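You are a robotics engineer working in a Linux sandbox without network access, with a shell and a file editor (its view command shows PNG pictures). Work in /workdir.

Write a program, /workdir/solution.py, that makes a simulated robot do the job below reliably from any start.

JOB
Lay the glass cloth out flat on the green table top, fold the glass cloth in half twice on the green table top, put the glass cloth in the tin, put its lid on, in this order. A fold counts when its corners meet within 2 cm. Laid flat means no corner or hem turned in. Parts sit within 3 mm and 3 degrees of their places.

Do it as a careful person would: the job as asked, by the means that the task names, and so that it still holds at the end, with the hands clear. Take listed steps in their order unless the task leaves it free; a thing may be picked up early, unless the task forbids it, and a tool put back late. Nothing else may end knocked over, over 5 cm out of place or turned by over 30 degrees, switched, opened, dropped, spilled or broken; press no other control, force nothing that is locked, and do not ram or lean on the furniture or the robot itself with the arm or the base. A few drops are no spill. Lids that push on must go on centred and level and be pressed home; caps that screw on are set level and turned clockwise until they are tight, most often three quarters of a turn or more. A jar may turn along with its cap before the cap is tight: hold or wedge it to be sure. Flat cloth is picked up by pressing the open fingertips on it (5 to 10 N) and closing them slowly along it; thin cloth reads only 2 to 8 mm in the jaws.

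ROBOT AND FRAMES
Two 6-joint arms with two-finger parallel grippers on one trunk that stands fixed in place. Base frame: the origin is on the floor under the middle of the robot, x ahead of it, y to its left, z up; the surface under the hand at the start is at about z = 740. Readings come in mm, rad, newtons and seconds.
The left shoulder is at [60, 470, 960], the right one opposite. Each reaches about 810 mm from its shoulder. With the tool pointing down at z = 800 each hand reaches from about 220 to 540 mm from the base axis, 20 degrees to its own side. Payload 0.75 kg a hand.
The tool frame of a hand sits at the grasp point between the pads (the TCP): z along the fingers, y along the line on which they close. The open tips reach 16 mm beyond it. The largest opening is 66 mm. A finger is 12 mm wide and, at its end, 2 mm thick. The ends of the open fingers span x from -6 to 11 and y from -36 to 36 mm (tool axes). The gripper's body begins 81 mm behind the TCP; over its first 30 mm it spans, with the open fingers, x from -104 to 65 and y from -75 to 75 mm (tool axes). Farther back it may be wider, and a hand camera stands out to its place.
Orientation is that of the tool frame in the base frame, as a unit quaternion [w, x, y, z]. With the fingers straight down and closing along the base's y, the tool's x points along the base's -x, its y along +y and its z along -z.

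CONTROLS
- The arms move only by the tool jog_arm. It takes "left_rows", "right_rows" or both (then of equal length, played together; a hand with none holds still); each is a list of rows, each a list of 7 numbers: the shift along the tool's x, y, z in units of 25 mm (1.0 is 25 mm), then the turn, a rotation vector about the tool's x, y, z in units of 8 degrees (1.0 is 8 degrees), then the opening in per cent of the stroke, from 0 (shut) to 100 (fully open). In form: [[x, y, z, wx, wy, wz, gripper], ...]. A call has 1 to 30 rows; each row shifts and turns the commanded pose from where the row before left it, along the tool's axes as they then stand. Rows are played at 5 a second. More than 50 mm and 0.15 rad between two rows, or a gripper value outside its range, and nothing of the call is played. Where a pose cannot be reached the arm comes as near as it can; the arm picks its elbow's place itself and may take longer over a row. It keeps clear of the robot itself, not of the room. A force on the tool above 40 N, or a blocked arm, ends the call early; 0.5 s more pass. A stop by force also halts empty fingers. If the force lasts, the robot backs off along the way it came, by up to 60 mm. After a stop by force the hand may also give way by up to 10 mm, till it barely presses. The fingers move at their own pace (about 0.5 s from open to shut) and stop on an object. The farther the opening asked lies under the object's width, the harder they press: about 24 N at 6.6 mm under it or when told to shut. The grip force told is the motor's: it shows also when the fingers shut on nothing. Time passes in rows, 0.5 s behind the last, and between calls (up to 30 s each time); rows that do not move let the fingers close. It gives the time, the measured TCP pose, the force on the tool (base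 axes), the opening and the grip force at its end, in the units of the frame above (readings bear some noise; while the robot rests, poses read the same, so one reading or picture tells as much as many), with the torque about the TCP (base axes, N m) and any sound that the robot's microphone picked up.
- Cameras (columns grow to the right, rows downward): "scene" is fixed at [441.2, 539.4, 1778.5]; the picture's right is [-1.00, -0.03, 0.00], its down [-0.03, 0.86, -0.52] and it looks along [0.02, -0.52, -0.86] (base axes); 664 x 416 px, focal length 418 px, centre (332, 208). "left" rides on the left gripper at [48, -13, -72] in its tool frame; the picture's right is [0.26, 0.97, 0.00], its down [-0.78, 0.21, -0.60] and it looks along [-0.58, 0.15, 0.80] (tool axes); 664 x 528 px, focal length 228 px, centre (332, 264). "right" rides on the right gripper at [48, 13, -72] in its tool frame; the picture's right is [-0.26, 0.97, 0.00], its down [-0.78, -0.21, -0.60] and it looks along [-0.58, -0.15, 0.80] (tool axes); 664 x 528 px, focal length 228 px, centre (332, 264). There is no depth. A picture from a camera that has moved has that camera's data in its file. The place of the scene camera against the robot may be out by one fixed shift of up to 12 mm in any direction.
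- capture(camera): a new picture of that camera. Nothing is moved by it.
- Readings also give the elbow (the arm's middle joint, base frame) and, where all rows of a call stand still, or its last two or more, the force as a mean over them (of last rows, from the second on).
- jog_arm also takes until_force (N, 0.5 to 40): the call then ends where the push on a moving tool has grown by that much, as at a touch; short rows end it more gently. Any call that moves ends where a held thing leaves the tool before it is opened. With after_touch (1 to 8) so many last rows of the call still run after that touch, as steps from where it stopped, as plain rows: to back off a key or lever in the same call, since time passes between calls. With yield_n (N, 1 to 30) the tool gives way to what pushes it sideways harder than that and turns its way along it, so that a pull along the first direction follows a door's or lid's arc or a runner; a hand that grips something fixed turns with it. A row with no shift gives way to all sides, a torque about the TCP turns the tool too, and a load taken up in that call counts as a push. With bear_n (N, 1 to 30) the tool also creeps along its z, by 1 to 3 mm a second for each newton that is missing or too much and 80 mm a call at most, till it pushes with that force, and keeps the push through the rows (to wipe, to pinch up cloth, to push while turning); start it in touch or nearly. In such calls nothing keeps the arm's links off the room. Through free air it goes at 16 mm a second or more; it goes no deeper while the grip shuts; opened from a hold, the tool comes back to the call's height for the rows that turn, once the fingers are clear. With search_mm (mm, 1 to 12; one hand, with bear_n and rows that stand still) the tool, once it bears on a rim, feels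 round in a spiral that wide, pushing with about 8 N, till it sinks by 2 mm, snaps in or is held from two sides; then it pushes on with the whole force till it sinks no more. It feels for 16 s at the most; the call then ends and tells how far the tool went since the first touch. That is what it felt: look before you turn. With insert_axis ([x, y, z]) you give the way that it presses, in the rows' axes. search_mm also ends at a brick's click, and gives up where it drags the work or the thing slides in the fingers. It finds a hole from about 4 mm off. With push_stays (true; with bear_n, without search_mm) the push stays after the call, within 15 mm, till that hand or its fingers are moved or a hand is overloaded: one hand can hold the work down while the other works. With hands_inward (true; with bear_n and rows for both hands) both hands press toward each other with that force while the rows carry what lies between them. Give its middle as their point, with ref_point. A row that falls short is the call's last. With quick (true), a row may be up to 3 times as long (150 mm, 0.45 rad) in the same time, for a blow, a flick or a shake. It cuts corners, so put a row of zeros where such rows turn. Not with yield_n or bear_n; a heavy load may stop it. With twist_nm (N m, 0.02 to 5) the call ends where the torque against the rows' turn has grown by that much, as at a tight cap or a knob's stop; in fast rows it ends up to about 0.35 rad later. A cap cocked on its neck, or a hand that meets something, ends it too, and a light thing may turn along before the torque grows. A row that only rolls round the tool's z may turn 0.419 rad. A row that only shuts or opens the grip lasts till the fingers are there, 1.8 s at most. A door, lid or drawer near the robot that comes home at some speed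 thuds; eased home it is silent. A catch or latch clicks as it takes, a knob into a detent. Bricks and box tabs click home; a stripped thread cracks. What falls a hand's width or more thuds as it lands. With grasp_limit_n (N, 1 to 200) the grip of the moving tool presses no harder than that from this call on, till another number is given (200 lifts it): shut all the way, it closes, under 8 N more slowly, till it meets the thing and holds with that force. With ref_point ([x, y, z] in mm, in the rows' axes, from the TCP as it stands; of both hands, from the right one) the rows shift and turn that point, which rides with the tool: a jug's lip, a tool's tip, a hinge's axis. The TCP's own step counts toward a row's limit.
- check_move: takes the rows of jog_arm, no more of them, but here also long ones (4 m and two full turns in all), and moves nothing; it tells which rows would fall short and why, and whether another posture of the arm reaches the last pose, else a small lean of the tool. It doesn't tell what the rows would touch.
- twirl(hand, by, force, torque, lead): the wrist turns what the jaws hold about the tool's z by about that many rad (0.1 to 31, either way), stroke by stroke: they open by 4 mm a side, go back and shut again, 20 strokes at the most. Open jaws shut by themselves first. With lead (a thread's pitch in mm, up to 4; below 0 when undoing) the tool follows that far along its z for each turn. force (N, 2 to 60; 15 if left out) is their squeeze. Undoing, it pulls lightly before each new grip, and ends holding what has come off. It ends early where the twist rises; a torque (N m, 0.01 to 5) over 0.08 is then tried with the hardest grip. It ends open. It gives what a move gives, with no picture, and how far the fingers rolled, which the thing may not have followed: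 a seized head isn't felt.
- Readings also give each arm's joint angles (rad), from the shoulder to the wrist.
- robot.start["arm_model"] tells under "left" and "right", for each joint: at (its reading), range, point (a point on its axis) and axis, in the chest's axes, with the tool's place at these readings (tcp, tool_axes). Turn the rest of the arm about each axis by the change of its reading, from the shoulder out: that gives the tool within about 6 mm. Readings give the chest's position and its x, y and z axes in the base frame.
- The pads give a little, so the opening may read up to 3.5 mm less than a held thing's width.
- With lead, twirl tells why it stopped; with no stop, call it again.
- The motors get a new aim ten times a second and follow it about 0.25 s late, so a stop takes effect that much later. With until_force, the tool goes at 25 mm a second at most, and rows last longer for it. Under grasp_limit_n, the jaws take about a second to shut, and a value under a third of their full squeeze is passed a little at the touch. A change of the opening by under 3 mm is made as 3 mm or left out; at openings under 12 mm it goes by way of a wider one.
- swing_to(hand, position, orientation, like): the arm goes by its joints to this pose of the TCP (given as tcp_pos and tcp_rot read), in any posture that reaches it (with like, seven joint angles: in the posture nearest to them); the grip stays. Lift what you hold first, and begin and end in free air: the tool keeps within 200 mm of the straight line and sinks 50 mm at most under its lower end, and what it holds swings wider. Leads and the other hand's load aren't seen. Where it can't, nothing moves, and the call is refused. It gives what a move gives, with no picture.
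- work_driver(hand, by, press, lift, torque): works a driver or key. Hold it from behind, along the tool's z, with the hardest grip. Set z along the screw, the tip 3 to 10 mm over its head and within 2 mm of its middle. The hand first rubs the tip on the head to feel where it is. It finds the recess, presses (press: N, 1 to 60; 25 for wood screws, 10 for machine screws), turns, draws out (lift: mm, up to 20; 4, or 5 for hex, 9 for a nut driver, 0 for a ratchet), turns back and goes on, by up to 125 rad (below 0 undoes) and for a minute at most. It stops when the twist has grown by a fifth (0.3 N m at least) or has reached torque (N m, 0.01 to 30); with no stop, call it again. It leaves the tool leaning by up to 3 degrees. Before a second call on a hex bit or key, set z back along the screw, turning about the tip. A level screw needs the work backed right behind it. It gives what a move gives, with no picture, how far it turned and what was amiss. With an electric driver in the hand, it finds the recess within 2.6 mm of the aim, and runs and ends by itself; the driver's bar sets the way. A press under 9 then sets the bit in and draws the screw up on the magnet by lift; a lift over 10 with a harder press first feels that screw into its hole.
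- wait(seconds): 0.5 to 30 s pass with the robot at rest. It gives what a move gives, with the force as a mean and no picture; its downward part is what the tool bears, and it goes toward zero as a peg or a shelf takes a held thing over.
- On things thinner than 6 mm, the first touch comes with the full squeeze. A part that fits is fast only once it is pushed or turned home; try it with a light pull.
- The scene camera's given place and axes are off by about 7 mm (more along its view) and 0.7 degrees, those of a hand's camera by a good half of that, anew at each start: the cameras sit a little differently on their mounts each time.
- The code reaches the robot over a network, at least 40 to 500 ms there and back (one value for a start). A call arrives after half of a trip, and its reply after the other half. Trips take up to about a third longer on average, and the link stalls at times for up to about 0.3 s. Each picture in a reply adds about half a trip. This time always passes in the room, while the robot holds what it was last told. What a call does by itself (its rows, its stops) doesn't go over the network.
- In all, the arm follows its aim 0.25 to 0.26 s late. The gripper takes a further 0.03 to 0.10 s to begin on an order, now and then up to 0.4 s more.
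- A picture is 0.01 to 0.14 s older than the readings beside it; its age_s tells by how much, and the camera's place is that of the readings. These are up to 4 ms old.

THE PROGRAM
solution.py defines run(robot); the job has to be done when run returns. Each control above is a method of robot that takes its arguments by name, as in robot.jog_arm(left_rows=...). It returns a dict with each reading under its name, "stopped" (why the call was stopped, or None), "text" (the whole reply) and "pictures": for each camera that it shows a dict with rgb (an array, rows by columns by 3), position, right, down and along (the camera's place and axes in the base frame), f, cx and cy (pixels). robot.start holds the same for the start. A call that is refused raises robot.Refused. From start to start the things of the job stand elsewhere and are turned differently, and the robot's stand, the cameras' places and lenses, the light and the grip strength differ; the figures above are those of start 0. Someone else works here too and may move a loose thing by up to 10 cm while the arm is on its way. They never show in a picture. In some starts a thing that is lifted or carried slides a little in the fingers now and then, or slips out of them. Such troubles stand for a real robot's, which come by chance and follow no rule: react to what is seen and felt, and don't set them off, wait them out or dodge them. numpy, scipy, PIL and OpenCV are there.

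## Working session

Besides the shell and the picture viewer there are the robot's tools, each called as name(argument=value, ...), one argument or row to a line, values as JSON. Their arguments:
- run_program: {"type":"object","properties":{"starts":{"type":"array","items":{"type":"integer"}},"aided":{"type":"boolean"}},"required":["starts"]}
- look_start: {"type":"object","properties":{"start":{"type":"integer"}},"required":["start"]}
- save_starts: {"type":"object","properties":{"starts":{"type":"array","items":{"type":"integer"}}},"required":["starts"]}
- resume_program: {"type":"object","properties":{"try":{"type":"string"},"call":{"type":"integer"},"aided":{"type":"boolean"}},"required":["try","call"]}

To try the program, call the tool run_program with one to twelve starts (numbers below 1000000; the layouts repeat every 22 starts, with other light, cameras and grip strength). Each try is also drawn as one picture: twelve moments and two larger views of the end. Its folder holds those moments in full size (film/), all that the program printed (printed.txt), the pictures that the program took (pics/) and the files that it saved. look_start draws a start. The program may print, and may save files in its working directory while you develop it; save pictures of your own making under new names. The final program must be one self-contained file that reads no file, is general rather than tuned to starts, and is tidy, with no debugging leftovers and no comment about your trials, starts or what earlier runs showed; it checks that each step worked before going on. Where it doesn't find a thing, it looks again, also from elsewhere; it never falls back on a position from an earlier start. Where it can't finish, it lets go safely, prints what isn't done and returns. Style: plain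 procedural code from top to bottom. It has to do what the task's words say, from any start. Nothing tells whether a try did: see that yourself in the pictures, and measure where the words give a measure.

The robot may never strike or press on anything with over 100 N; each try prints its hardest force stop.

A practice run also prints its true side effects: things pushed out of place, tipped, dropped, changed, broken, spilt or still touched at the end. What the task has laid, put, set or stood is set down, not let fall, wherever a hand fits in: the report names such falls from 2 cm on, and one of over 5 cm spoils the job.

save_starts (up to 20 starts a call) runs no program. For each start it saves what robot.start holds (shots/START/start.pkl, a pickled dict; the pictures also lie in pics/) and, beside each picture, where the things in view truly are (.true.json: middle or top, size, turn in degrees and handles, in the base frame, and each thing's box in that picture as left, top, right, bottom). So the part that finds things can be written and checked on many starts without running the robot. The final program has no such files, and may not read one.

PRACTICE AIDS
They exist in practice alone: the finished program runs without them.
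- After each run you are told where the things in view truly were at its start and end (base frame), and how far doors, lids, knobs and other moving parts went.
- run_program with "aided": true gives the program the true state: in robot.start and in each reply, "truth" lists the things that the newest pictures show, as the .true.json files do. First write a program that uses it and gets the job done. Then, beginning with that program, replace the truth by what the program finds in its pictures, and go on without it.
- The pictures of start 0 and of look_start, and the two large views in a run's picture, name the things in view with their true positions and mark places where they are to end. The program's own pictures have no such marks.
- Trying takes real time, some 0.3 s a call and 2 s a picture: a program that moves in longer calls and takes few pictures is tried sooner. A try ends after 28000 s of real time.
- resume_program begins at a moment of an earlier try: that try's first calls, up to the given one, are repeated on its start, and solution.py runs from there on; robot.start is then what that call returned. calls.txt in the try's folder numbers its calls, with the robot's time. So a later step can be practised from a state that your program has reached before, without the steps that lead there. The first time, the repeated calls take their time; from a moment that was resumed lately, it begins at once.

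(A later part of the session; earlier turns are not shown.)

```bash
cd /workdir; sed -n 172,285p dev/parts/p5.py; cat dev/dbg.py; cat dev/x27.py
```

```text
    """Press the open fingertips on the cloth at spots. Returns the places that the hands aim at for it.

    A first descent shows how far the arms trail; the second comes the same way and allows for it.
    """
    def descend(places, **options):
        follow({hand: [(at(place + 9 * direction(azimuth(hand, place) + 90), TABLE + 42),
                        axes[hand], spots[hand]["opening"]), (at(place, TABLE + 24), None, None),
                       (at(place, TABLE + 11 + 2 * spots[hand]["layers"]), None, None)]
                for hand, place in places.items()}, speed=130, **options)

    aims = {hand: pinch_place(spot, axes[hand]) for hand, spot in spots.items()}
    descend(aims)
    places = {hand: 2 * aim - pose_of(hand)[0][:2] for hand, aim in aims.items()}
    astray = dict(places)
    for _ in range(4):
        descend(astray, rest=3)
        note("landing", {hand: pose_of(hand)[0] - at(aim, TABLE) for hand, aim in aims.items()})  #D
        press(astray, TABLE + 4 * any(spots[hand]["layers"] > 1 for hand in astray))
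        for hand in list(astray):
            spot, shot = spots[hand], snap(hand)
            tip = pose_of(hand)[0][:2]
            miss = to_middle_line(table_view([shot], tip, 70, 0.7), spot, tip - spot["inset"] * spot["edges"][-1])
            if np.linalg.norm(miss) < 2.6:
                del astray[hand]
            else:
                astray[hand] = places[hand] = places[hand] + 0.8 * miss
        if not astray:
            break
    return places


def pinch(spots, places):
    """Close the fingers that press on spots, and lift the pleats a little."""
    state["pinched"].update({hand: pose_of(hand) for hand in spots})
    drift = close_slowly(spots)
    note("closed", {hand: (pose_of(hand)[0] - at(place, TABLE), grip_width(hand)) for hand, place in places.items()})  #D
    move({hand: (at(place + drift[hand][:2], TABLE + 14), None, None) for hand, place in places.items()}, speed=60, rest=3)
    note("lifted", [grip_width(hand) for hand in places])  #D


def take(spots):
    """Look closely at spots, note where they are seen and pinch them. Returns whether all are held."""
    def failed_at(hands):
        state["failed"] += [spots[hand]["place"] for hand in hands]
        state["misses"] += 1
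        return False

    axes = hover_over(spots)
    seen = {hand: axes and spot_below(hand, spot) for hand, spot in spots.items()}
    if not all(seen.values()):
        return failed_at(hand for hand in spots if not seen[hand])
    if not all(within_reach(hand, at(pinch_place(spot, axes[hand]), TABLE), axes[hand])
               for hand, spot in seen.items()):
        axes = hover_over(seen)
        if not axes:
            return failed_at(spots)
    spots.update(seen)
    pinch(spots, press_on(spots, axes))
    for _ in range(2):
        empty = [hand for hand in spots if not holds_cloth(hand)]
        if not empty:
            break
        note("EMPTY", empty)  #D
        move({hand: over(spots[hand], axes[hand]) for hand in empty})
        for hand in empty:
            spot = spot_below(hand, spots[hand]) or spots[hand]
            spots[hand] = dict(spot, opening=min(spot["opening"] + 6, STROKE), inset=spot["inset"] + 4)
        again = {hand: spots[hand] for hand in empty}
        pinch(again, press_on(again, axes))
    empty = [hand for hand in spots if not holds_cloth(hand)]
    if empty:
        let_go(spots)
        return failed_at(empty)
    state["failed"], state["misses"] = [], 0
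    return True


def draw_up(hands, floor=TABLE):
    """Raise the open fingers out of the cloth, and part the hands if they are close."""
    tips = {hand: at(aim_of(hand)[0], floor + 90) for hand in hands}
    room = {hand: 40 * unit(tips[hand] - tips.get(OTHER[hand], tips[hand])) for hand in hands}
    follow({hand: [(drawn_in(hand, tip, aim_of(hand)[1]), None, None)
                   for tip in (tips[hand] - 40 * UP, tips[hand] + room[hand] * (hands_apart() < 220))]
            for hand in hands}, speed=150)


def let_go(hands, floor=TABLE, opening=42):
    """Open the fingers just over a floor and draw them up."""
    move({hand: (at(aim_of(hand)[0], floor + 4 + 17 * abs(aim_of(hand)[1][2, 1])), None, None)
          for hand in hands}, speed=100)
    set_grip(hands, opening)
    draw_up(hands, floor)


def sweep_out():
    """Let go of a hem and brush its corners outward."""
    tips = {hand: aim_of(hand)[0][:2] for hand in HANDS}
    move({hand: (at(tips[hand], TABLE + 3), None, None) for hand in HANDS}, speed=100)
    set_grip(HANDS, 24)
    move({hand: (at(tips[hand] + 38 * unit(tips[hand] - tips[OTHER[hand]]), TABLE + 8), None, None)
          for hand in HANDS}, speed=70)
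    draw_up(HANDS)


def ways_to_slide(hand, start, pivot, shift, turn, floor):
    """The ways (tips, axes, cost) in which a hand can turn what it presses at start about pivot and shift it."""
    shares = np.linspace(0, 1, 7)
    tips = np.array([at(pivot + share ** 1.5 * shift + about_z(share * turn)[:2, :2] @ (start - pivot), floor)
                     for share in shares])
    for askew in range(-60, 61, 20):
        headings = azimuth(hand, tips[3]) + askew + (shares - 0.5) * turn
        tilts = [least_tilt(hand, tip, heading, margin=8) for tip, heading in zip(tips, headings)]
        if None not in tilts:
            yield tips, tool_axes(headings, tilts), max(tilts) + 0.1 * abs(askew)

# ---- debugging only
import pickle as _pk, time as _tm, os as _os
_D={'caps':[],'t0':_tm.time(),'truth':{},'log':None}
def _fmt(x):
    if isinstance(x,np.ndarray): return '['+' '.join(_fmt(v) for v in x)+']'
    if isinstance(x,(float,np.floating)): return '%.1f'%x if abs(x)>=3 else '%.2f'%x
    if isinstance(x,(list,tuple)): return '('+' '.join(_fmt(v) for v in x)+')'
    if isinstance(x,dict): return ' '.join('%s=%s'%(k,_fmt(v)) for k,v in x.items())
    return str(x)
def note(*a):
    if _D['log'] is None: _D['log']=open(_os.environ.get('DLOG','log.txt'),'a')
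    _D['log'].write('%5.1f '%state.get('readings',{}).get('time',0)+' '.join(_fmt(x) for x in a)+'\n'); _D['log'].flush()
def posture(R):
    h,r,t=Rotation.from_matrix(R@np.diag([-1.,1,-1])).as_euler('ZXY',degrees=True); return 'hd %.0f tl %.0f ro %.0f'%(h,-t,r)
def trace(hands):
    r=state['readings']; _D['calls']=_D.get('calls',0)+1
    for h in hands:
        p,R=pose_of(h); a=aim_of(h)[0]
        note('  .',h[0],p,'lag',p-a,posture(R),'F',np.array(r[h+'_force']),'g',r[h+'_grip_width'],'w%.0f'%(_tm.time()-_D['t0']))
def record(camera,reply):
    for t in reply.get('truth') or []:
        if 'centre' in t: _D['truth'][t['name']]=t
    _D['caps'].append(dict(cam=camera,truth=reply.get('truth'),read={k:v for k,v in state['readings'].items() if k not in('pictures','text','truth','arm_model')},pic={k:v for k,v in reply['pictures'][camera].items() if k!='rgb'},
       cal=dict(offsets={k:v.copy() for k,v in state['offsets'].items()},mount=dict(state['mount']),tin=state.get('tin'),top=state.get('top'))))
    _pk.dump(_D['caps'],open('caps.pkl','wb'))
def true_cloth(tag,fresh=False):
    if fresh: record('scene',state['robot'].capture(camera='scene'))
    c=_D['truth'].get('glass cloth')
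    if c: note('TRUE',tag,'open',c['lies_open'],'top',c['top_z'],np.array(c['own_corners']).astype(int).tolist())
    return c and np.array(c['own_corners'])
def true_thing(name):
    t=_D['truth'].get(name)
    if t: note('TRUE',name,t['centre'],t['yaw'],'tilt',t['tilt'])
def draw(tag,view,marks=(),lines=()):
    im=view['rgb'].copy(); im[~view['known']]//=2
    def px(p): return tuple(int(round(v)) for v in ((np.array(p[:2])-view['origin'])/view['cell']))
    if view.get('outline') is not None:
        for p in view['outline']: 
            u=px(p)
            if 0<=u[1]<im.shape[0] and 0<=u[0]<im.shape[1]: im[u[1],u[0]]=(255,255,0)
    for m in marks: cv2.circle(im,px(m),3,(255,0,255),1)
    for a,b in lines: cv2.line(im,px(a),px(b),(0,0,255),1)
    c=_D['truth'].get('glass cloth')
    im=cv2.resize(im,(330,330),interpolation=cv2.INTER_AREA if im.shape[0]>330 else cv2.INTER_LINEAR); k=330/view['rgb'].shape[0]
    im=np.ascontiguousarray(im.transpose(1,0,2)[::-1,::-1])
    if c:
        for i,p in enumerate(c['own_corners']):
            u=px(p); u=(int(330-u[1]*k),int(330-u[0]*k)); cv2.drawMarker(im,u,(0,0,0),cv2.MARKER_CROSS,7); cv2.putText(im,str(i),(u[0]+3,u[1]-3),0,.4,(0,0,0))
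    _D['n']=_D.get('n',0)+1
    cv2.imwrite('%s%03d_%s.png'%(_os.environ.get('DPRE','d'),_D['n'],tag),im[...,::-1])
def dump_state(tag):
    d={k:v for k,v in state.items() if k not in('robot','sightings','readings','pressed')}
    d['sightings']=[dict(s,views=[({k:v for k,v in sh.items() if k not in('rgb','smooth','green','blue','white','red')},e) for sh,e in s['views']]) for s in state['sightings']]
    _pk.dump(d,open('state_%s.pkl'%tag,'wb')); note('STATE',tag)
def start_no():
    return int(_os.getcwd().split('start')[-1].split('_')[0])
def resume(robot,path):
    state.clear(); state.update(_pk.load(open(path,'rb'))); state.update(robot=robot,readings=robot.start,adrift=set(HANDS)); state['pinched']={}
    if not state.get('sightings'): state['sightings']=[]; globals()['calibrate']=lambda:None
    state['aim']={h:read_pose(h) for h in HANDS}
    state['opening']={h:(0. if grip_width(h)<14 else min(100.,grip_width(h)/.65)) for h in HANDS}
def variant(name):
    for k in range(999):
        try: _os.makedirs('/workdir/cnt/%s_%d'%(name,k)); note('VARIANT',k); return k
        except FileExistsError: pass
def closeup(tag,hand,place,half=70):
    draw(tag,table_view([snap(hand)],np.array(place[:2],float),half,0.5))
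def pairs(tag):
    c=true_cloth(tag,True); d=sorted(round(float(np.linalg.norm(c[i]-c[j]))) for i in range(4) for j in range(i))
    note('PAIRS',tag,d[:2] if d[2]>100 and d[1]<100 else d)
_D['limit']=1e9
def out_of_time():
    if state['readings']['time']>_D['limit']: raise Unfinished('debug time limit')
def ends(tag,spots=None):
    hand=open_side(); c=true_cloth(tag,True)
    if c is None: return
    if tag=='taken': _D['near']=list(np.argsort(distance(c[:,:2],spots[hand]['place']))[:2])
    near=_D['near']; far=[i for i in range(4) if i not in near]; tip=pose_of(hand)[0]; m=[1,SIDE[hand],1]
    ref=at(c[far,:2].mean(axis=0),TABLE) if tag not in('taken','lifted') else tip
    f=lambda p:((p-ref)*m).round().astype(int).tolist()
    note('ENDS',tag,hand[0],'top',*[f(c[i]) for i in near],'low',*[f(c[i]) for i in far],'hp %.0f lp %.0f'%(distance(*c[near]),distance(*c[far])),'max %.0f xy %.0f'%(max(distance(a,b) for a in c for b in c),max(distance(a[:2],b[:2]) for a in c for b in c)),'tip',f(tip),'ref',ref.round().astype(int).tolist(),'g',[grip_width(h) for h in (hand,OTHER[hand])])
    if tag in('taken','lifted','laid','up','pressed','done'): snap(hand)
_run,_fc=run,folded_corners
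def folded_corners(view):
    r=_fc(view); c=true_cloth('chk')
    d=sorted(float(np.linalg.norm((c[i]-c[j])[:2])) for i in range(4) for j in range(i))
    worst=d[1] if state['folds']==1 else d[5]; note('JUDGE',state['folds'],bool(r),worst)
    if state['folds']==2:
        for h in HANDS: pass
    if worst>(24 if state['folds']==1 else 22): return None
    if not r:
        r=rectangle(view,state['spine']+180)
        if r: state['spine']=bearing(r[0]['place']-r[1]['place'])+90
    return r
def run(robot):
    _D['limit']=430
    _run(robot)
```

```bash
cd /workdir; cat dev/parts/p4.py
```

```text
# ---------------------------------------------------------------- the lid

def locate(kind):
    """The rough place of the tin or lid: from the scene camera, else from the hands."""
    found = find(snap("scene"), kind)
    if not found:
        park(HANDS)
        found = find(snap("scene"), kind)
    for hand in HANDS:
        for y in (350, 150, -50):
            if not found:
                park([OTHER[hand]])
                travel({hand: viewpoint(hand, np.array([450.0, SIDE[hand] * y, TABLE]), 480)})
                found = find(snap(hand), kind)
    if not found:
        raise Unfinished("the %s is nowhere to be seen" % kind)
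    return found[0]


def sight(kind, place, cameras):
    """Measure a thing with several cameras at once and calibrate them against it.

    Returns its place, or None if the first camera does not see it.
    """
    views = []
    for camera in cameras:
        shot = snap(camera)
        found = find(shot, kind, place)
        if found:
            views.append((shot, found[1]))
            place = found[0] if camera == cameras[0] else place
        elif camera == cameras[0]:
            return None
    state["sightings"].append({"kind": kind, "place": place, "views": views})
    calibrate()
    true_thing("tin" if kind == "tin" else "tin lid")  #D
    return state["sightings"][-1]["place"]


def measure_lid(hand, place):
    """Look at the lid from above with one hand and from the side with the other."""
    for _ in range(3):
        target = at(place, LID_PLATE)
        travel({hand: viewpoint(hand, target, 400),
                OTHER[hand]: viewpoint(OTHER[hand], target, 560, low=39)})
        seen = sight("lid", place, (hand, OTHER[hand], "scene"))
        if seen is not None:
            return seen
        place = locate("lid")
    raise Unfinished("the lid cannot be measured")


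def measure_tin(place):
    for _ in range(3):
        travel({"right": viewpoint("right", at(place, TIN_RIM), 380)})
        seen = sight("tin", place, ("right",))
        if seen is not None and np.linalg.norm(seen[:2] - place[:2]) < 45:
            state["tin"] = seen
            return
        place = locate("tin") if seen is None else seen
    raise Unfinished("the tin cannot be measured")


def holds_knob(hand):
    return abs(grip_width(hand) - KNOB_WIDTH) < 4.5


def knob_axes(hand, place):
    """The tool axes with which a hand takes the knob of a lid at that place."""
    heading = azimuth(hand, place)
    tilt = least_tilt(hand, at(place, KNOB_TOP), heading, margin=12)
    if tilt is None:
        raise Unfinished("the lid is out of reach")
    return tool_axes(heading, tilt)


def find_knob(shot, near, lift):
    """Where the knob stands, a hole in the blue of a lid raised by lift, or None."""
    blobs, nesting = cv2.findContours(shot["blue"].astype(np.uint8), cv2.RETR_CCOMP, cv2.CHAIN_APPROX_NONE)
    for blob, (*_, parent) in zip(blobs, nesting[0] if blobs else ()):
        rim = on_plane(shot, blob[:, 0] + 0.5, (LID_PLATE + KNOB_TOP) / 2 + lift + 2)
        middle, size, _ = cv2.minAreaRect(rim.astype(np.float32))
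        if parent >= 0 and 20 < min(size) < 33 and max(size) < 55 and distance(middle, near[:2]) < 90:
            return np.array(middle)
    return None


def take_knob(hand, place, lift=0.0, goal=None):
    """Grip the lid, which lies lift over the table, by its knob, in the posture for a goal. Returns where it lay."""
    for _ in range(5):
        axes, top = knob_axes(hand, place if goal is None else goal), KNOB_TOP + lift
        travel({hand: (at(place, top + 75), axes, STROKE)})
        shot = snap(hand)
        found, knob = find(shot, "lid", place, lift), find_knob(shot, place, lift)
        true_thing("tin lid"); note("knob at", knob)  #D
        if not found and knob is None:
            place = locate("lid")
            continue
        seen = found[0] if found else place
        if knob is not None and distance(knob, seen[:2]) > 8:
            seen = np.r_[knob, seen[2]]
        place, moved = seen, distance(seen[:2], place[:2])
        if moved > 25:
            continue
        tip = at(place, top - 7) + 8 * axes[:, 2]
        come_down(hand, tip, axes, tolerance=2.5)
        set_grip([hand], 0)
        if holds_knob(hand):
            return place
        set_grip([hand], STROKE)
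        move({hand: (tip + 90 * UP, axes, STROKE)})
    raise Unfinished("the lid's knob cannot be gripped")


def lid_carried_to(hand, place, goals):
    """The hand's pose that puts the gripped lid on the first goal (x, y, yaw) within reach."""
    tip, axes = pose_of(hand)
    axes = aim_of(hand)[1]
    for goal in goals:
        turns = wrapped(goal[2] - place[2], 90) + np.array([0, -90, 90])
        wanted = azimuth(hand, goal) - bearing(-axes[:, 0])
        for turn in sorted(turns, key=lambda t: abs(wrapped(t - wanted))):
            end = at(goal, 0) + about_z(turn) @ (tip - at(place, 0)), about_z(turn) @ axes
            if within_reach(hand, *end) and within_reach(hand, end[0] + 30 * UP, end[1]):
                return end
    raise Unfinished("there is no place for the lid within reach")


def shift_lid(hand, place, goals):
    """Move the lid over the table to one of the goals, low enough not to fall."""
    for _ in range(4):
        place = take_knob(hand, place)
        tip, axes = lid_carried_to(hand, place, goals)
        follow({hand: [(aim_of(hand)[0] + 28 * UP, None, None), (tip + 24 * UP, axes, None)]}, speed=150)
        carried = holds_knob(hand)
        if carried:
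            move({hand: (tip - 7 * UP, axes, None)}, speed=60)
        set_grip([hand], STROKE)
        move({hand: (tip + 95 * UP, axes, STROKE)})
        found = find(snap(hand), "lid", at(tip, goals[0][2]))
        true_thing("tin lid")  #D
        place = found[0] if found else locate("lid")
        if np.linalg.norm(place[:2] - tip[:2]) < 25 and abs(wrapped(place[2] - goals[0][2], 90)) < 12:
            return place
    raise Unfinished("the lid cannot be moved")


def beside_tin():
    """The y at which the free part of the table begins."""
    return solid("tin", state["tin"])[:, 1].max()


def make_room():
    """Find the things, choose where the cloth is to lie and put the lid aside."""
    park(HANDS)
    lid, tin = locate("lid"), locate("tin")
    lid = measure_lid("left", lid)
    measure_tin(tin)
    state["top"] = find_table(snap("scene"))
    side = state["top"][1, 1] - LID_HALF - 6
    nearest = beside_tin() + CLOTH / 2 + 40
    state["middle"] = max(nearest, min(0.0, side - LID_HALF - CLOTH / 2 - 42))
    note("top", state["top"], "middle", state["middle"])  #D
    y = min(side, state["middle"] + CLOTH / 2 + LID_HALF + 130)
    if solid("lid", lid)[:, 1].min() < max(state["middle"], 50) + CLOTH / 2 + 60:
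        lid = shift_lid("left", lid, [np.array([x, y, 0.0]) for x in (590, 570, 550, 530, 490)])
    state["lid"] = lid
```

```bash
cd /workdir; ls runs | tail -14; python3 - <<'E'
import glob,cv2,numpy as np
fs=sorted(glob.glob('runs/048_start*/d*_lower.png'))
ims=[]
for f in fs:
    im=cv2.imread(f); cv2.putText(im,f.split('/')[1][4:]+' '+f.split('/')[2][:4],(4,14),0,.45,(0,0,255),1); ims.append(im)
while len(ims)%4: ims.append(np.zeros_like(ims[0]))
cv2.imwrite('view/a.png',np.vstack([np.hstack(ims[i:i+4]) for i in range(0,len(ims),4)]))
E
grep -h -E "ENDS (taken|out|laid|done)|lower|bare" runs/048_start{3,9,13,6,1,10}/log.txt | cut -c1-200
```

```text
046_start6
047_start6
048_start0
048_start1
048_start10
048_start11
048_start13
048_start2
048_start3
048_start4
048_start6
048_start7
048_start8
048_start9
342.4 ENDS taken l top (0 8 7) (-1 0 16) low (321 33 4) (319 32 2) hp 12 lp 3 max 324 xy 324 tip (0 0 0) ref (301 56 744) g (2.90 4.3)
344.0 bare? left 0.00 1.00
351.5 ENDS out l top (-91 -10 109) (-89 -18 117) low (1 0 8) (-1 0 6) hp 11 lp 3 max 143 xy 93 tip (-97 -19 104) ref (438 80 740) g (2.90 4.1)
351.5 lower [437.2 83.0] [447.6 -90.6] 3.4 174.0 3.3
356.8 ENDS laid l top (-26 -6 12) (-24 -14 21) low (0 0 8) (0 0 6) hp 12 lp 2 max 31 xy 28 tip (-31 -16 9) ref (434 82 740) g (2.90 4.3)
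369.3 ENDS done l top (-12 2 9) (-2 -2 11) low (1 0 3) (-1 0 2) hp 11 lp 2 max 14 xy 13 tip (-33 18 72) ref (437 88 740) g (48.1 47.8)
477.6 lowered [1.17 -0.32 6.7] 1.35
323.7 ENDS taken l top (-4 7 13) (-1 6 26) low (310 29 3) (310 30 1) hp 13 lp 2 max 315 xy 315 tip (0 0 0) ref (305 37 745) g (3.1 6.2)
326.6 bare? left 0.08 0.92
336.5 ENDS out l top (-86 -2 112) (-80 -6 121) low (0 0 7) (0 0 6) hp 12 lp 2 max 140 xy 87 tip (-91 -11 100) ref (434 52 740) g (2.90 6.0)
336.5 lower [434.6 53.3] [436.1 -122.1] 0.52 175.4 3.6
343.5 ENDS laid l top (-24 -3 18) (-16 -4 27) low (0 -1 7) (0 1 6) hp 12 lp 2 max 27 xy 25 tip (-30 -15 9) ref (430 52 740) g (3.4 6.0)
360.7 ENDS done l top (-10 2 9) (-4 -2 7) low (0 0 5) (0 0 4) hp 7 lp 2 max 11 xy 10 tip (-31 27 71) ref (434 54 740) g (48.0 47.8)
512.8 lowered [1.77 0.49 10.9] 13.6
575.3 lowered [1.40 0.18 6.4] 3.4
663.8 lowered [0.48 -0.23 7.2] 0.02
264.5 ENDS taken l top (-3 16 7) (-3 11 18) low (322 16 -2) (316 14 -5) hp 12 lp 7 max 326 xy 325 tip (0 0 0) ref (313 53 750) g (2.60 6.2)
266.3 bare? left 0.00 1.00
274.7 ENDS out l top (-88 -10 120) (-84 -16 129) low (2 2 8) (-2 -2 5) hp 12 lp 7 max 149 xy 92 tip (-90 -25 115) ref (436 80 740) g (2.60 4.6)
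274.7 lower [442.9 81.3] [442.7 -82.9] -0.08 164.2 11.5
279.9 ENDS laid l top (-33 8 21) (-26 4 30) low (3 2 12) (-3 -2 6) hp 12 lp 9 max 38 xy 36 tip (-34 -11 19) ref (442 75 740) g (2.60 4.6)
293.9 ENDS done l top (-14 8 13) (8 5 5) low (2 2 5) (-2 -2 3) hp 24 lp 7 max 24 xy 22 tip (-18 20 82) ref (432 87 740) g (48.0 47.5)
301.8 ENDS taken l top (3 7 12) (3 -2 17) low (312 33 8) (317 30 4) hp 10 lp 7 max 316 xy 316 tip (0 0 0) ref (305 60 743) g (2.80 4.3)
303.6 bare? left 0.00 1.00
311.2 ENDS out l top (-72 -39 115) (-70 -48 120) low (-3 1 11) (3 -1 7) hp 10 lp 7 max 143 xy 87 tip (-80 -47 103) ref (423 107 740) g (2.80 4.0)
311.2 lower [421.6 107.8] [445.9 -65.4] 8.0 174.9 3.9
316.6 ENDS laid l top (-29 -12 21) (-25 -21 25) low (-2 1 16) (2 -1 10) hp 11 lp 7 max 37 xy 34 tip (-36 -21 9) ref (426 108 740) g (2.80 4.0)
331.4 ENDS done l top (-15 0 6) (8 -13 10) low (-2 1 8) (2 -1 4) hp 27 lp 6 max 27 xy 26 tip (-38 15 75) ref (424 113 740) g (48.7 47.7)
252.4 ENDS taken l top (-5 17 -3) (-3 13 25) low (322 21 -5) (311 32 -9) hp 28 lp 16 max 327 xy 327 tip (0 0 0) ref (306 59 750) g (2.90 5.7)
254.6 bare? left 0.00 1.00
262.6 ENDS out l top (-83 -1 112) (-70 -8 135) low (5 -6 5) (-5 6 1) hp 27 lp 16 max 150 xy 88 tip (-78 -17 115) ref (428 78 740) g (2.90 5.3)
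262.6 lower [436.5 72.6] [443.1 -73.5] 2.60 146.3 3.9
300.5 ENDS taken l top (36 9 1) (41 7 20) low (151 4 -5) (140 16 -9) hp 20 lp 17 max 115 xy 115 tip (0 0 0) ref (286 70 750) g (3.8 2.70)
302.6 bare? left 0.00 1.00
310.4 ENDS out l top (70 3 1) (12 -10 2) low (7 0 3) (-7 0 1) hp 59 lp 14 max 77 xy 77 tip (87 0 112) ref (258 71 740) g (3.6 2.70)
272.1 ENDS taken l top (6 8 15) (7 20 10) low (320 52 -6) (325 48 -4) hp 13 lp 7 max 322 xy 321 tip (0 0 0) ref (299 50 750) g (2.20 5.5)
274.1 bare? left 0.00 1.00
282.2 ENDS out l top (-40 -50 126) (-40 -38 120) low (-4 2 3) (4 -2 6) hp 14 lp 8 max 138 xy 65 tip (-52 -58 112) ref (398 112 740) g (2.20 5.2)
282.2 lower [396.0 99.7] [437.3 -68.7] 13.8 173.4 3.4
287.9 ENDS laid l top (-20 -28 31) (-22 -16 26) low (-4 2 2) (4 -2 2) hp 13 lp 8 max 45 xy 35 tip (-31 -36 18) ref (400 112 740) g (2.20 5.2)
304.3 ENDS done l top (-44 -22 10) (-58 -24 17) low (-4 2 1) (4 -2 1) hp 15 lp 8 max 67 xy 65 tip (-23 -3 84) ref (388 118 740) g (48.1 48.5)
```

View /workdir/view/a.png

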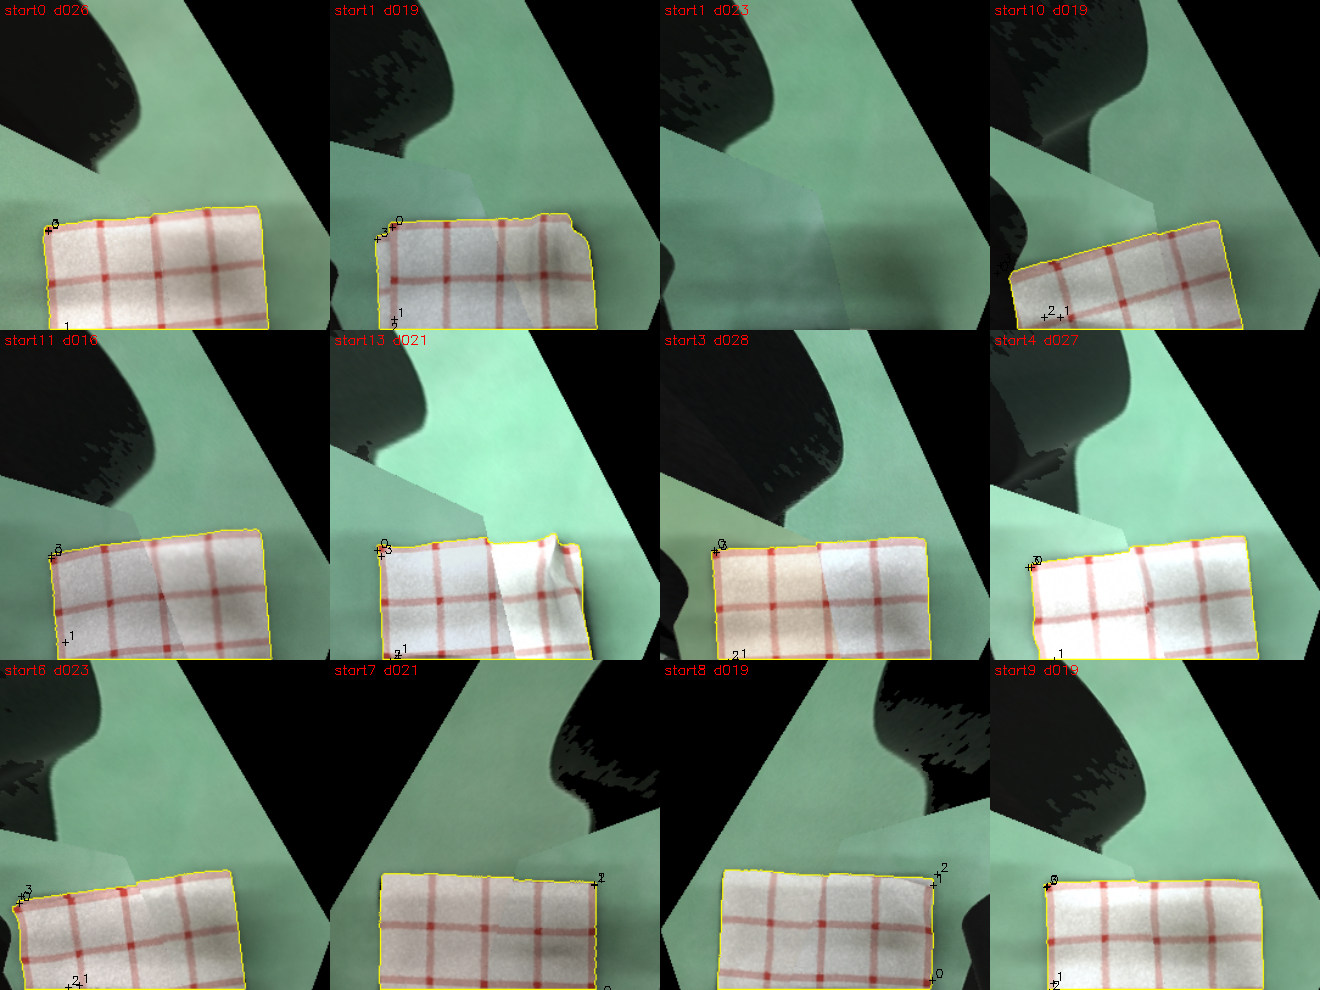

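```bash
cd /workdir; for s in 3 9; do awk '$1>388 && $1<425' runs/048_start$s/log.txt | grep -v -E "calibrated|find|knob" | cut -c1-190; echo; done; cat dev/cp.py
```

```text
389.3   . r [394.2 -100.3 743.4] lag [-7.0 15.8 6.6] hd 95 tl 1 ro -0 F [2.30 6.1 12.5] g 60.0 w1586
390.7   . r [392.4 -121.6 809.1] lag [-8.8 -5.5 -20.9] hd 95 tl -2 ro 2 F [-0.50 0.90 -2.50] g 59.7 w1593
393.3   . l [400.6 75.3 1003.5] lag [-3.6 1.42 -10.9] hd -90 tl 14 ro -1 F [-5.8 5.7 -2.50] g 66.1 w1597
393.3   . r [403.6 -296.1 1004.3] lag [-0.51 0.83 -10.1] hd 90 tl 14 ro 1 F [4.8 3.3 0.80] g 65.8 w1597
393.3 TRUE survey open 0.27 top 756.0 ((310 -17 743) (313 -20 751) (307 -29 749) (311 -18 742))
393.3 ROUND 2 4 area 0.27
393.3 TRUE NOW open 0.27 top 756.0 ((310 -17 743) (313 -20 751) (307 -29 749) (311 -18 742))
393.3 PAIRS NOW (2 9 9 11 14 14)
393.3 STATE r9
393.3 folded? ([182.6 176.1 180.1 177.2] [3.9 2.27 2.55 4.5] [0.99 1.26 0.79 1.68])
393.3 TRUE chk open 0.27 top 756.0 ((310 -17 743) (313 -20 751) (307 -29 749) (311 -18 742))
393.3 JUDGE 2 True 12.4
393.3 flat? False
397.0   . r [415.2 -377.7 1073.0] lag [-3.1 2.07 -7.6] hd 15 tl -2 ro -0 F [-4.6 -0.10 -3.8] g 65.8 w1606
397.0 TRUE tin (410.0 -380.0 765.0) -90.0 tilt 0
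399.8   . l [150.6 199.1 923.6] lag [0.58 -0.88 -6.4] hd -70 tl -1 ro 0 F [1.70 -3.9 -0.50] g 66.1 w1611
402.4   . r [388.3 -185.8 812.9] lag [-1.91 -1.21 -2.06] hd 1 tl -1 ro -0 F [0.20 1.00 1.20] g 65.8 w1615
402.4 corner right [390.4 -195.6] ()
404.0   . r [386.2 -187.1 755.9] lag [-4.0 0.43 -3.1] hd 1 tl -1 ro -0 F [0.40 0.50 2.70] g 41.8 w1618
405.8   . r [385.9 -190.3 753.1] lag [-8.4 -2.35 -5.9] hd 1 tl -1 ro -1 F [-4.3 -2.90 0.80] g 41.8 w1620
405.8 landing right=[-4.4 -2.78 13.1]
407.3   . r [390.1 -187.5 743.0] lag [-1.30 2.84 3.2] hd 1 tl -0 ro 0 F [-1.90 -1.70 12.1] g 41.5 w1628
407.3 pressed right=([-4.1 0.45 2.98] 9.5)
409.2   . r [393.5 -175.8 742.9] lag [2.34 -4.5 4.1] hd 1 tl -0 ro 0 F [-4.0 -5.6 15.9] g 22.3 w1644
410.6 LOST stopped in row 1 (right hand): the held thing left the tool; the commanded pose is now the measured one ((right [400.1 -173.0 761.3] [398.0 -170.4 756.6])) (right joints allow a t
410.6   . r [393.2 -173.9 743.5] lag [0.00 0.00 0.00] hd 1 tl -0 ro 0 F [-0.90 -0.20 3.8] g 12.8 w1655
416.4   . r [394.4 -173.3 744.0] lag [1.25 0.64 0.46] hd 1 tl 0 ro 0 F [1.40 0.20 2.10] g 4.9 w1687
416.4 closed right=([0.17 14.7 4.0] 4.9)
417.8   . r [391.2 -174.4 745.6] lag [-2.75 -5.5 -8.4] hd 0 tl -1 ro -0 F [-1.00 -1.20 -2.40] g 2.00 w1697
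417.8 lifted (2.00)
417.8 TRUE PADTAKEN open 0.25 top 762.0 ((301 -24 743) (304 -27 751) (299 -38 749) (302 -26 742))
417.8 PAIRS PADTAKEN (2 9 9 12 14 15)
417.8 grips 2.00
423.0   . r [409.5 -450.5 758.4] lag [1.91 6.6 2.38] hd 0 tl 1 ro 1 F [0.90 1.20 2.40] g 2.00 w1736
423.0 TRUE INTIN open 0.27 top 773.0 ((323 -277 749) (332 -281 762) (318 -313 750) (325 -277 747))
423.0 PAIRS INTIN (3 16 17 36 37 37)
423.0 grips 2.00
423.9   . r [409.8 -450.6 756.3] lag [2.20 6.5 2.28] hd 0 tl 1 ro 1 F [0.90 0.60 2.10] g 2.00 w1742

388.4   . r [394.8 -217.3 818.7] lag [-6.2 -1.74 -11.3] hd 97 tl -1 ro 1 F [-0.90 -0.40 -2.70] g 59.8 w1321
391.3   . l [404.9 5.2 992.7] lag [1.25 2.84 -13.9] hd -90 tl 19 ro -1 F [-3.3 3.0 -1.50] g 66.0 w1324
391.3   . r [401.6 -394.0 1008.1] lag [-2.12 2.85 -6.3] hd 90 tl 15 ro 2 F [-0.10 0.30 -2.70] g 65.8 w1324
391.3 TRUE survey open 0.25 top 757.0 ((311 -117 746) (312 -121 747) (309 -127 749) (310 -117 744))
391.3 ROUND 2 3 area 0.27
391.3 TRUE NOW open 0.25 top 757.0 ((311 -117 746) (312 -121 747) (309 -127 749) (310 -117 744))
391.3 PAIRS NOW (2 4 5 7 11 11)
391.3 STATE r7
391.3 folded? ([185.5 177.2 177.9 177.4] [5.0 2.44 2.84 3.3] [0.82 1.94 1.33 1.49])
391.3 TRUE chk open 0.25 top 757.0 ((311 -117 746) (312 -121 747) (309 -127 749) (310 -117 744))
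391.3 JUDGE 2 True 10.2
391.3 flat? False
397.4   . r [416.3 -480.2 1077.7] lag [-1.57 2.90 -2.96] hd -1 tl -0 ro 0 F [-5.0 0.20 -3.7] g 65.8 w1337
397.4 TRUE tin (410.0 -480.0 765.0) -90.0 tilt 0
400.8   . l [153.4 203.0 923.7] lag [3.4 3.0 -6.3] hd -70 tl -2 ro -0 F [1.70 -4.6 0.50] g 66.0 w1343
403.6   . r [399.8 -282.3 819.9] lag [2.34 0.42 4.9] hd 3 tl 0 ro 0 F [1.20 -0.70 1.70] g 65.8 w1346
403.6 corner right [397.9 -293.8] ()
405.9   . r [398.9 -279.3 762.3] lag [1.36 5.6 3.3] hd 3 tl 0 ro 0 F [0.80 0.10 1.90] g 41.8 w1351
408.0   . r [397.7 -284.9 760.6] lag [1.54 5.7 1.58] hd 3 tl 0 ro 0 F [0.10 2.20 2.10] g 41.8 w1353
408.0 landing right=[0.18 0.07 20.6]
409.9   . r [397.6 -288.3 744.5] lag [4.0 3.7 3.4] hd 3 tl 0 ro 0 F [1.10 0.10 2.30] g 41.8 w1362
409.9 pressed right=([1.36 2.32 4.5] 0.04)
411.6   . r [397.6 -288.2 743.2] lag [5.9 4.8 5.7] hd 3 tl 1 ro 0 F [1.40 2.10 8.6] g 41.8 w1375
411.6 pressed right=([1.41 2.37 3.2] 6.5)
414.1   . r [396.7 -277.3 743.5] lag [5.7 -3.3 7.0] hd 2 tl 1 ro 0 F [-2.00 -4.4 12.6] g 24.2 w1396
416.0 LOST stopped in row 1 (right hand): the held thing left the tool; the commanded pose is now the measured one ((right [401.7 -273.7 760.1] [396.7 -272.2 753.1])) (right joints allow a t
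416.0   . r [396.4 -275.5 743.4] lag [0.00 0.00 0.00] hd 2 tl 1 ro 0 F [0.20 -1.20 3.9] g 13.9 w1413
417.4   . r [396.2 -275.5 743.6] lag [-0.13 -0.01 0.11] hd 2 tl 1 ro 0 F [-1.20 -0.30 0.40] g 2.20 w1425
417.4 closed right=([0.05 15.1 3.6] 2.20)
419.2   . r [392.3 -275.7 747.0] lag [-3.3 -4.1 -7.0] hd 2 tl -0 ro -0 F [-0.20 -1.40 -2.70] g 2.20 w1436
419.2 lifted (2.20)
419.2 TRUE PADTAKEN open 0.25 top 764.0 ((312 -111 746) (314 -114 747) (311 -125 749) (311 -111 744))
419.2 PAIRS PADTAKEN (2 4 5 12 14 15)
419.2 grips 2.20

# cp.py out cols scale run:start:time+cam[:...]  first picture of that camera at or after the time
import sys; sys.path.insert(0,'/workdir/dev')
import dl,cv2,numpy as np
ims=[]; sc=float(sys.argv[3])
for a in sys.argv[4:]:
    run,s,*ts=a.split(':'); caps=dl.load('/workdir/runs/%s_start%s'%(run,s))
    for t in ts:
        h={'l':'left','r':'right','s':'scene'}[t[-1]]
        c=[c for c in caps if c['cam']==h and c['read']['time']>=float(t[:-1])-.06][0]; im=c['pic']['rgb']
        im=cv2.resize(im[30:300,200:540],(664,528),interpolation=cv2.INTER_CUBIC) if h=='scene' else im
        im=cv2.resize(im,None,fx=sc,fy=sc,interpolation=cv2.INTER_AREA)
        cv2.putText(im,'%s %.0f%s'%(s,c['read']['time'],h[0]),(2,12),0,.45,(255,255,0),1); ims.append(im)
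dl.grid(ims,int(sys.argv[2]),sys.argv[1])
```

```bash
cd /workdir; python3 dev/cp.py a 3 0.8 048:3:402r:407r:417.8r 048:9:403r:411r:419r; awk '$1>360 && $1<392' runs/048_start3/log.txt | grep -E "PAIRS|slide|ENDS|ROUND" | cut -c1-200
```

```text
364.8 ENDS pressed l top (-15 0 18) (-4 -8 16) low (1 0 5) (-1 0 4) hp 13 lp 2 max 21 xy 16 tip (-51 -18 6) ref (448 80 740) g (11.9 12.5)
367.8 ENDS brushed l top (-12 0 5) (-2 -2 6) low (1 0 2) (-1 0 1) hp 10 lp 2 max 13 xy 13 tip (-34 -24 6) ref (441 82 740) g (48.1 47.3)
369.3 ENDS done l top (-12 2 9) (-2 -2 11) low (1 0 3) (-1 0 2) hp 11 lp 2 max 14 xy 13 tip (-33 18 72) ref (437 88 740) g (48.1 47.8)
375.0 ROUND 2 4 area 0.26
375.0 PAIRS NOW (2 9 9 11 13 14)
378.7 slide right=[359.5 -9.9] 82.7
```

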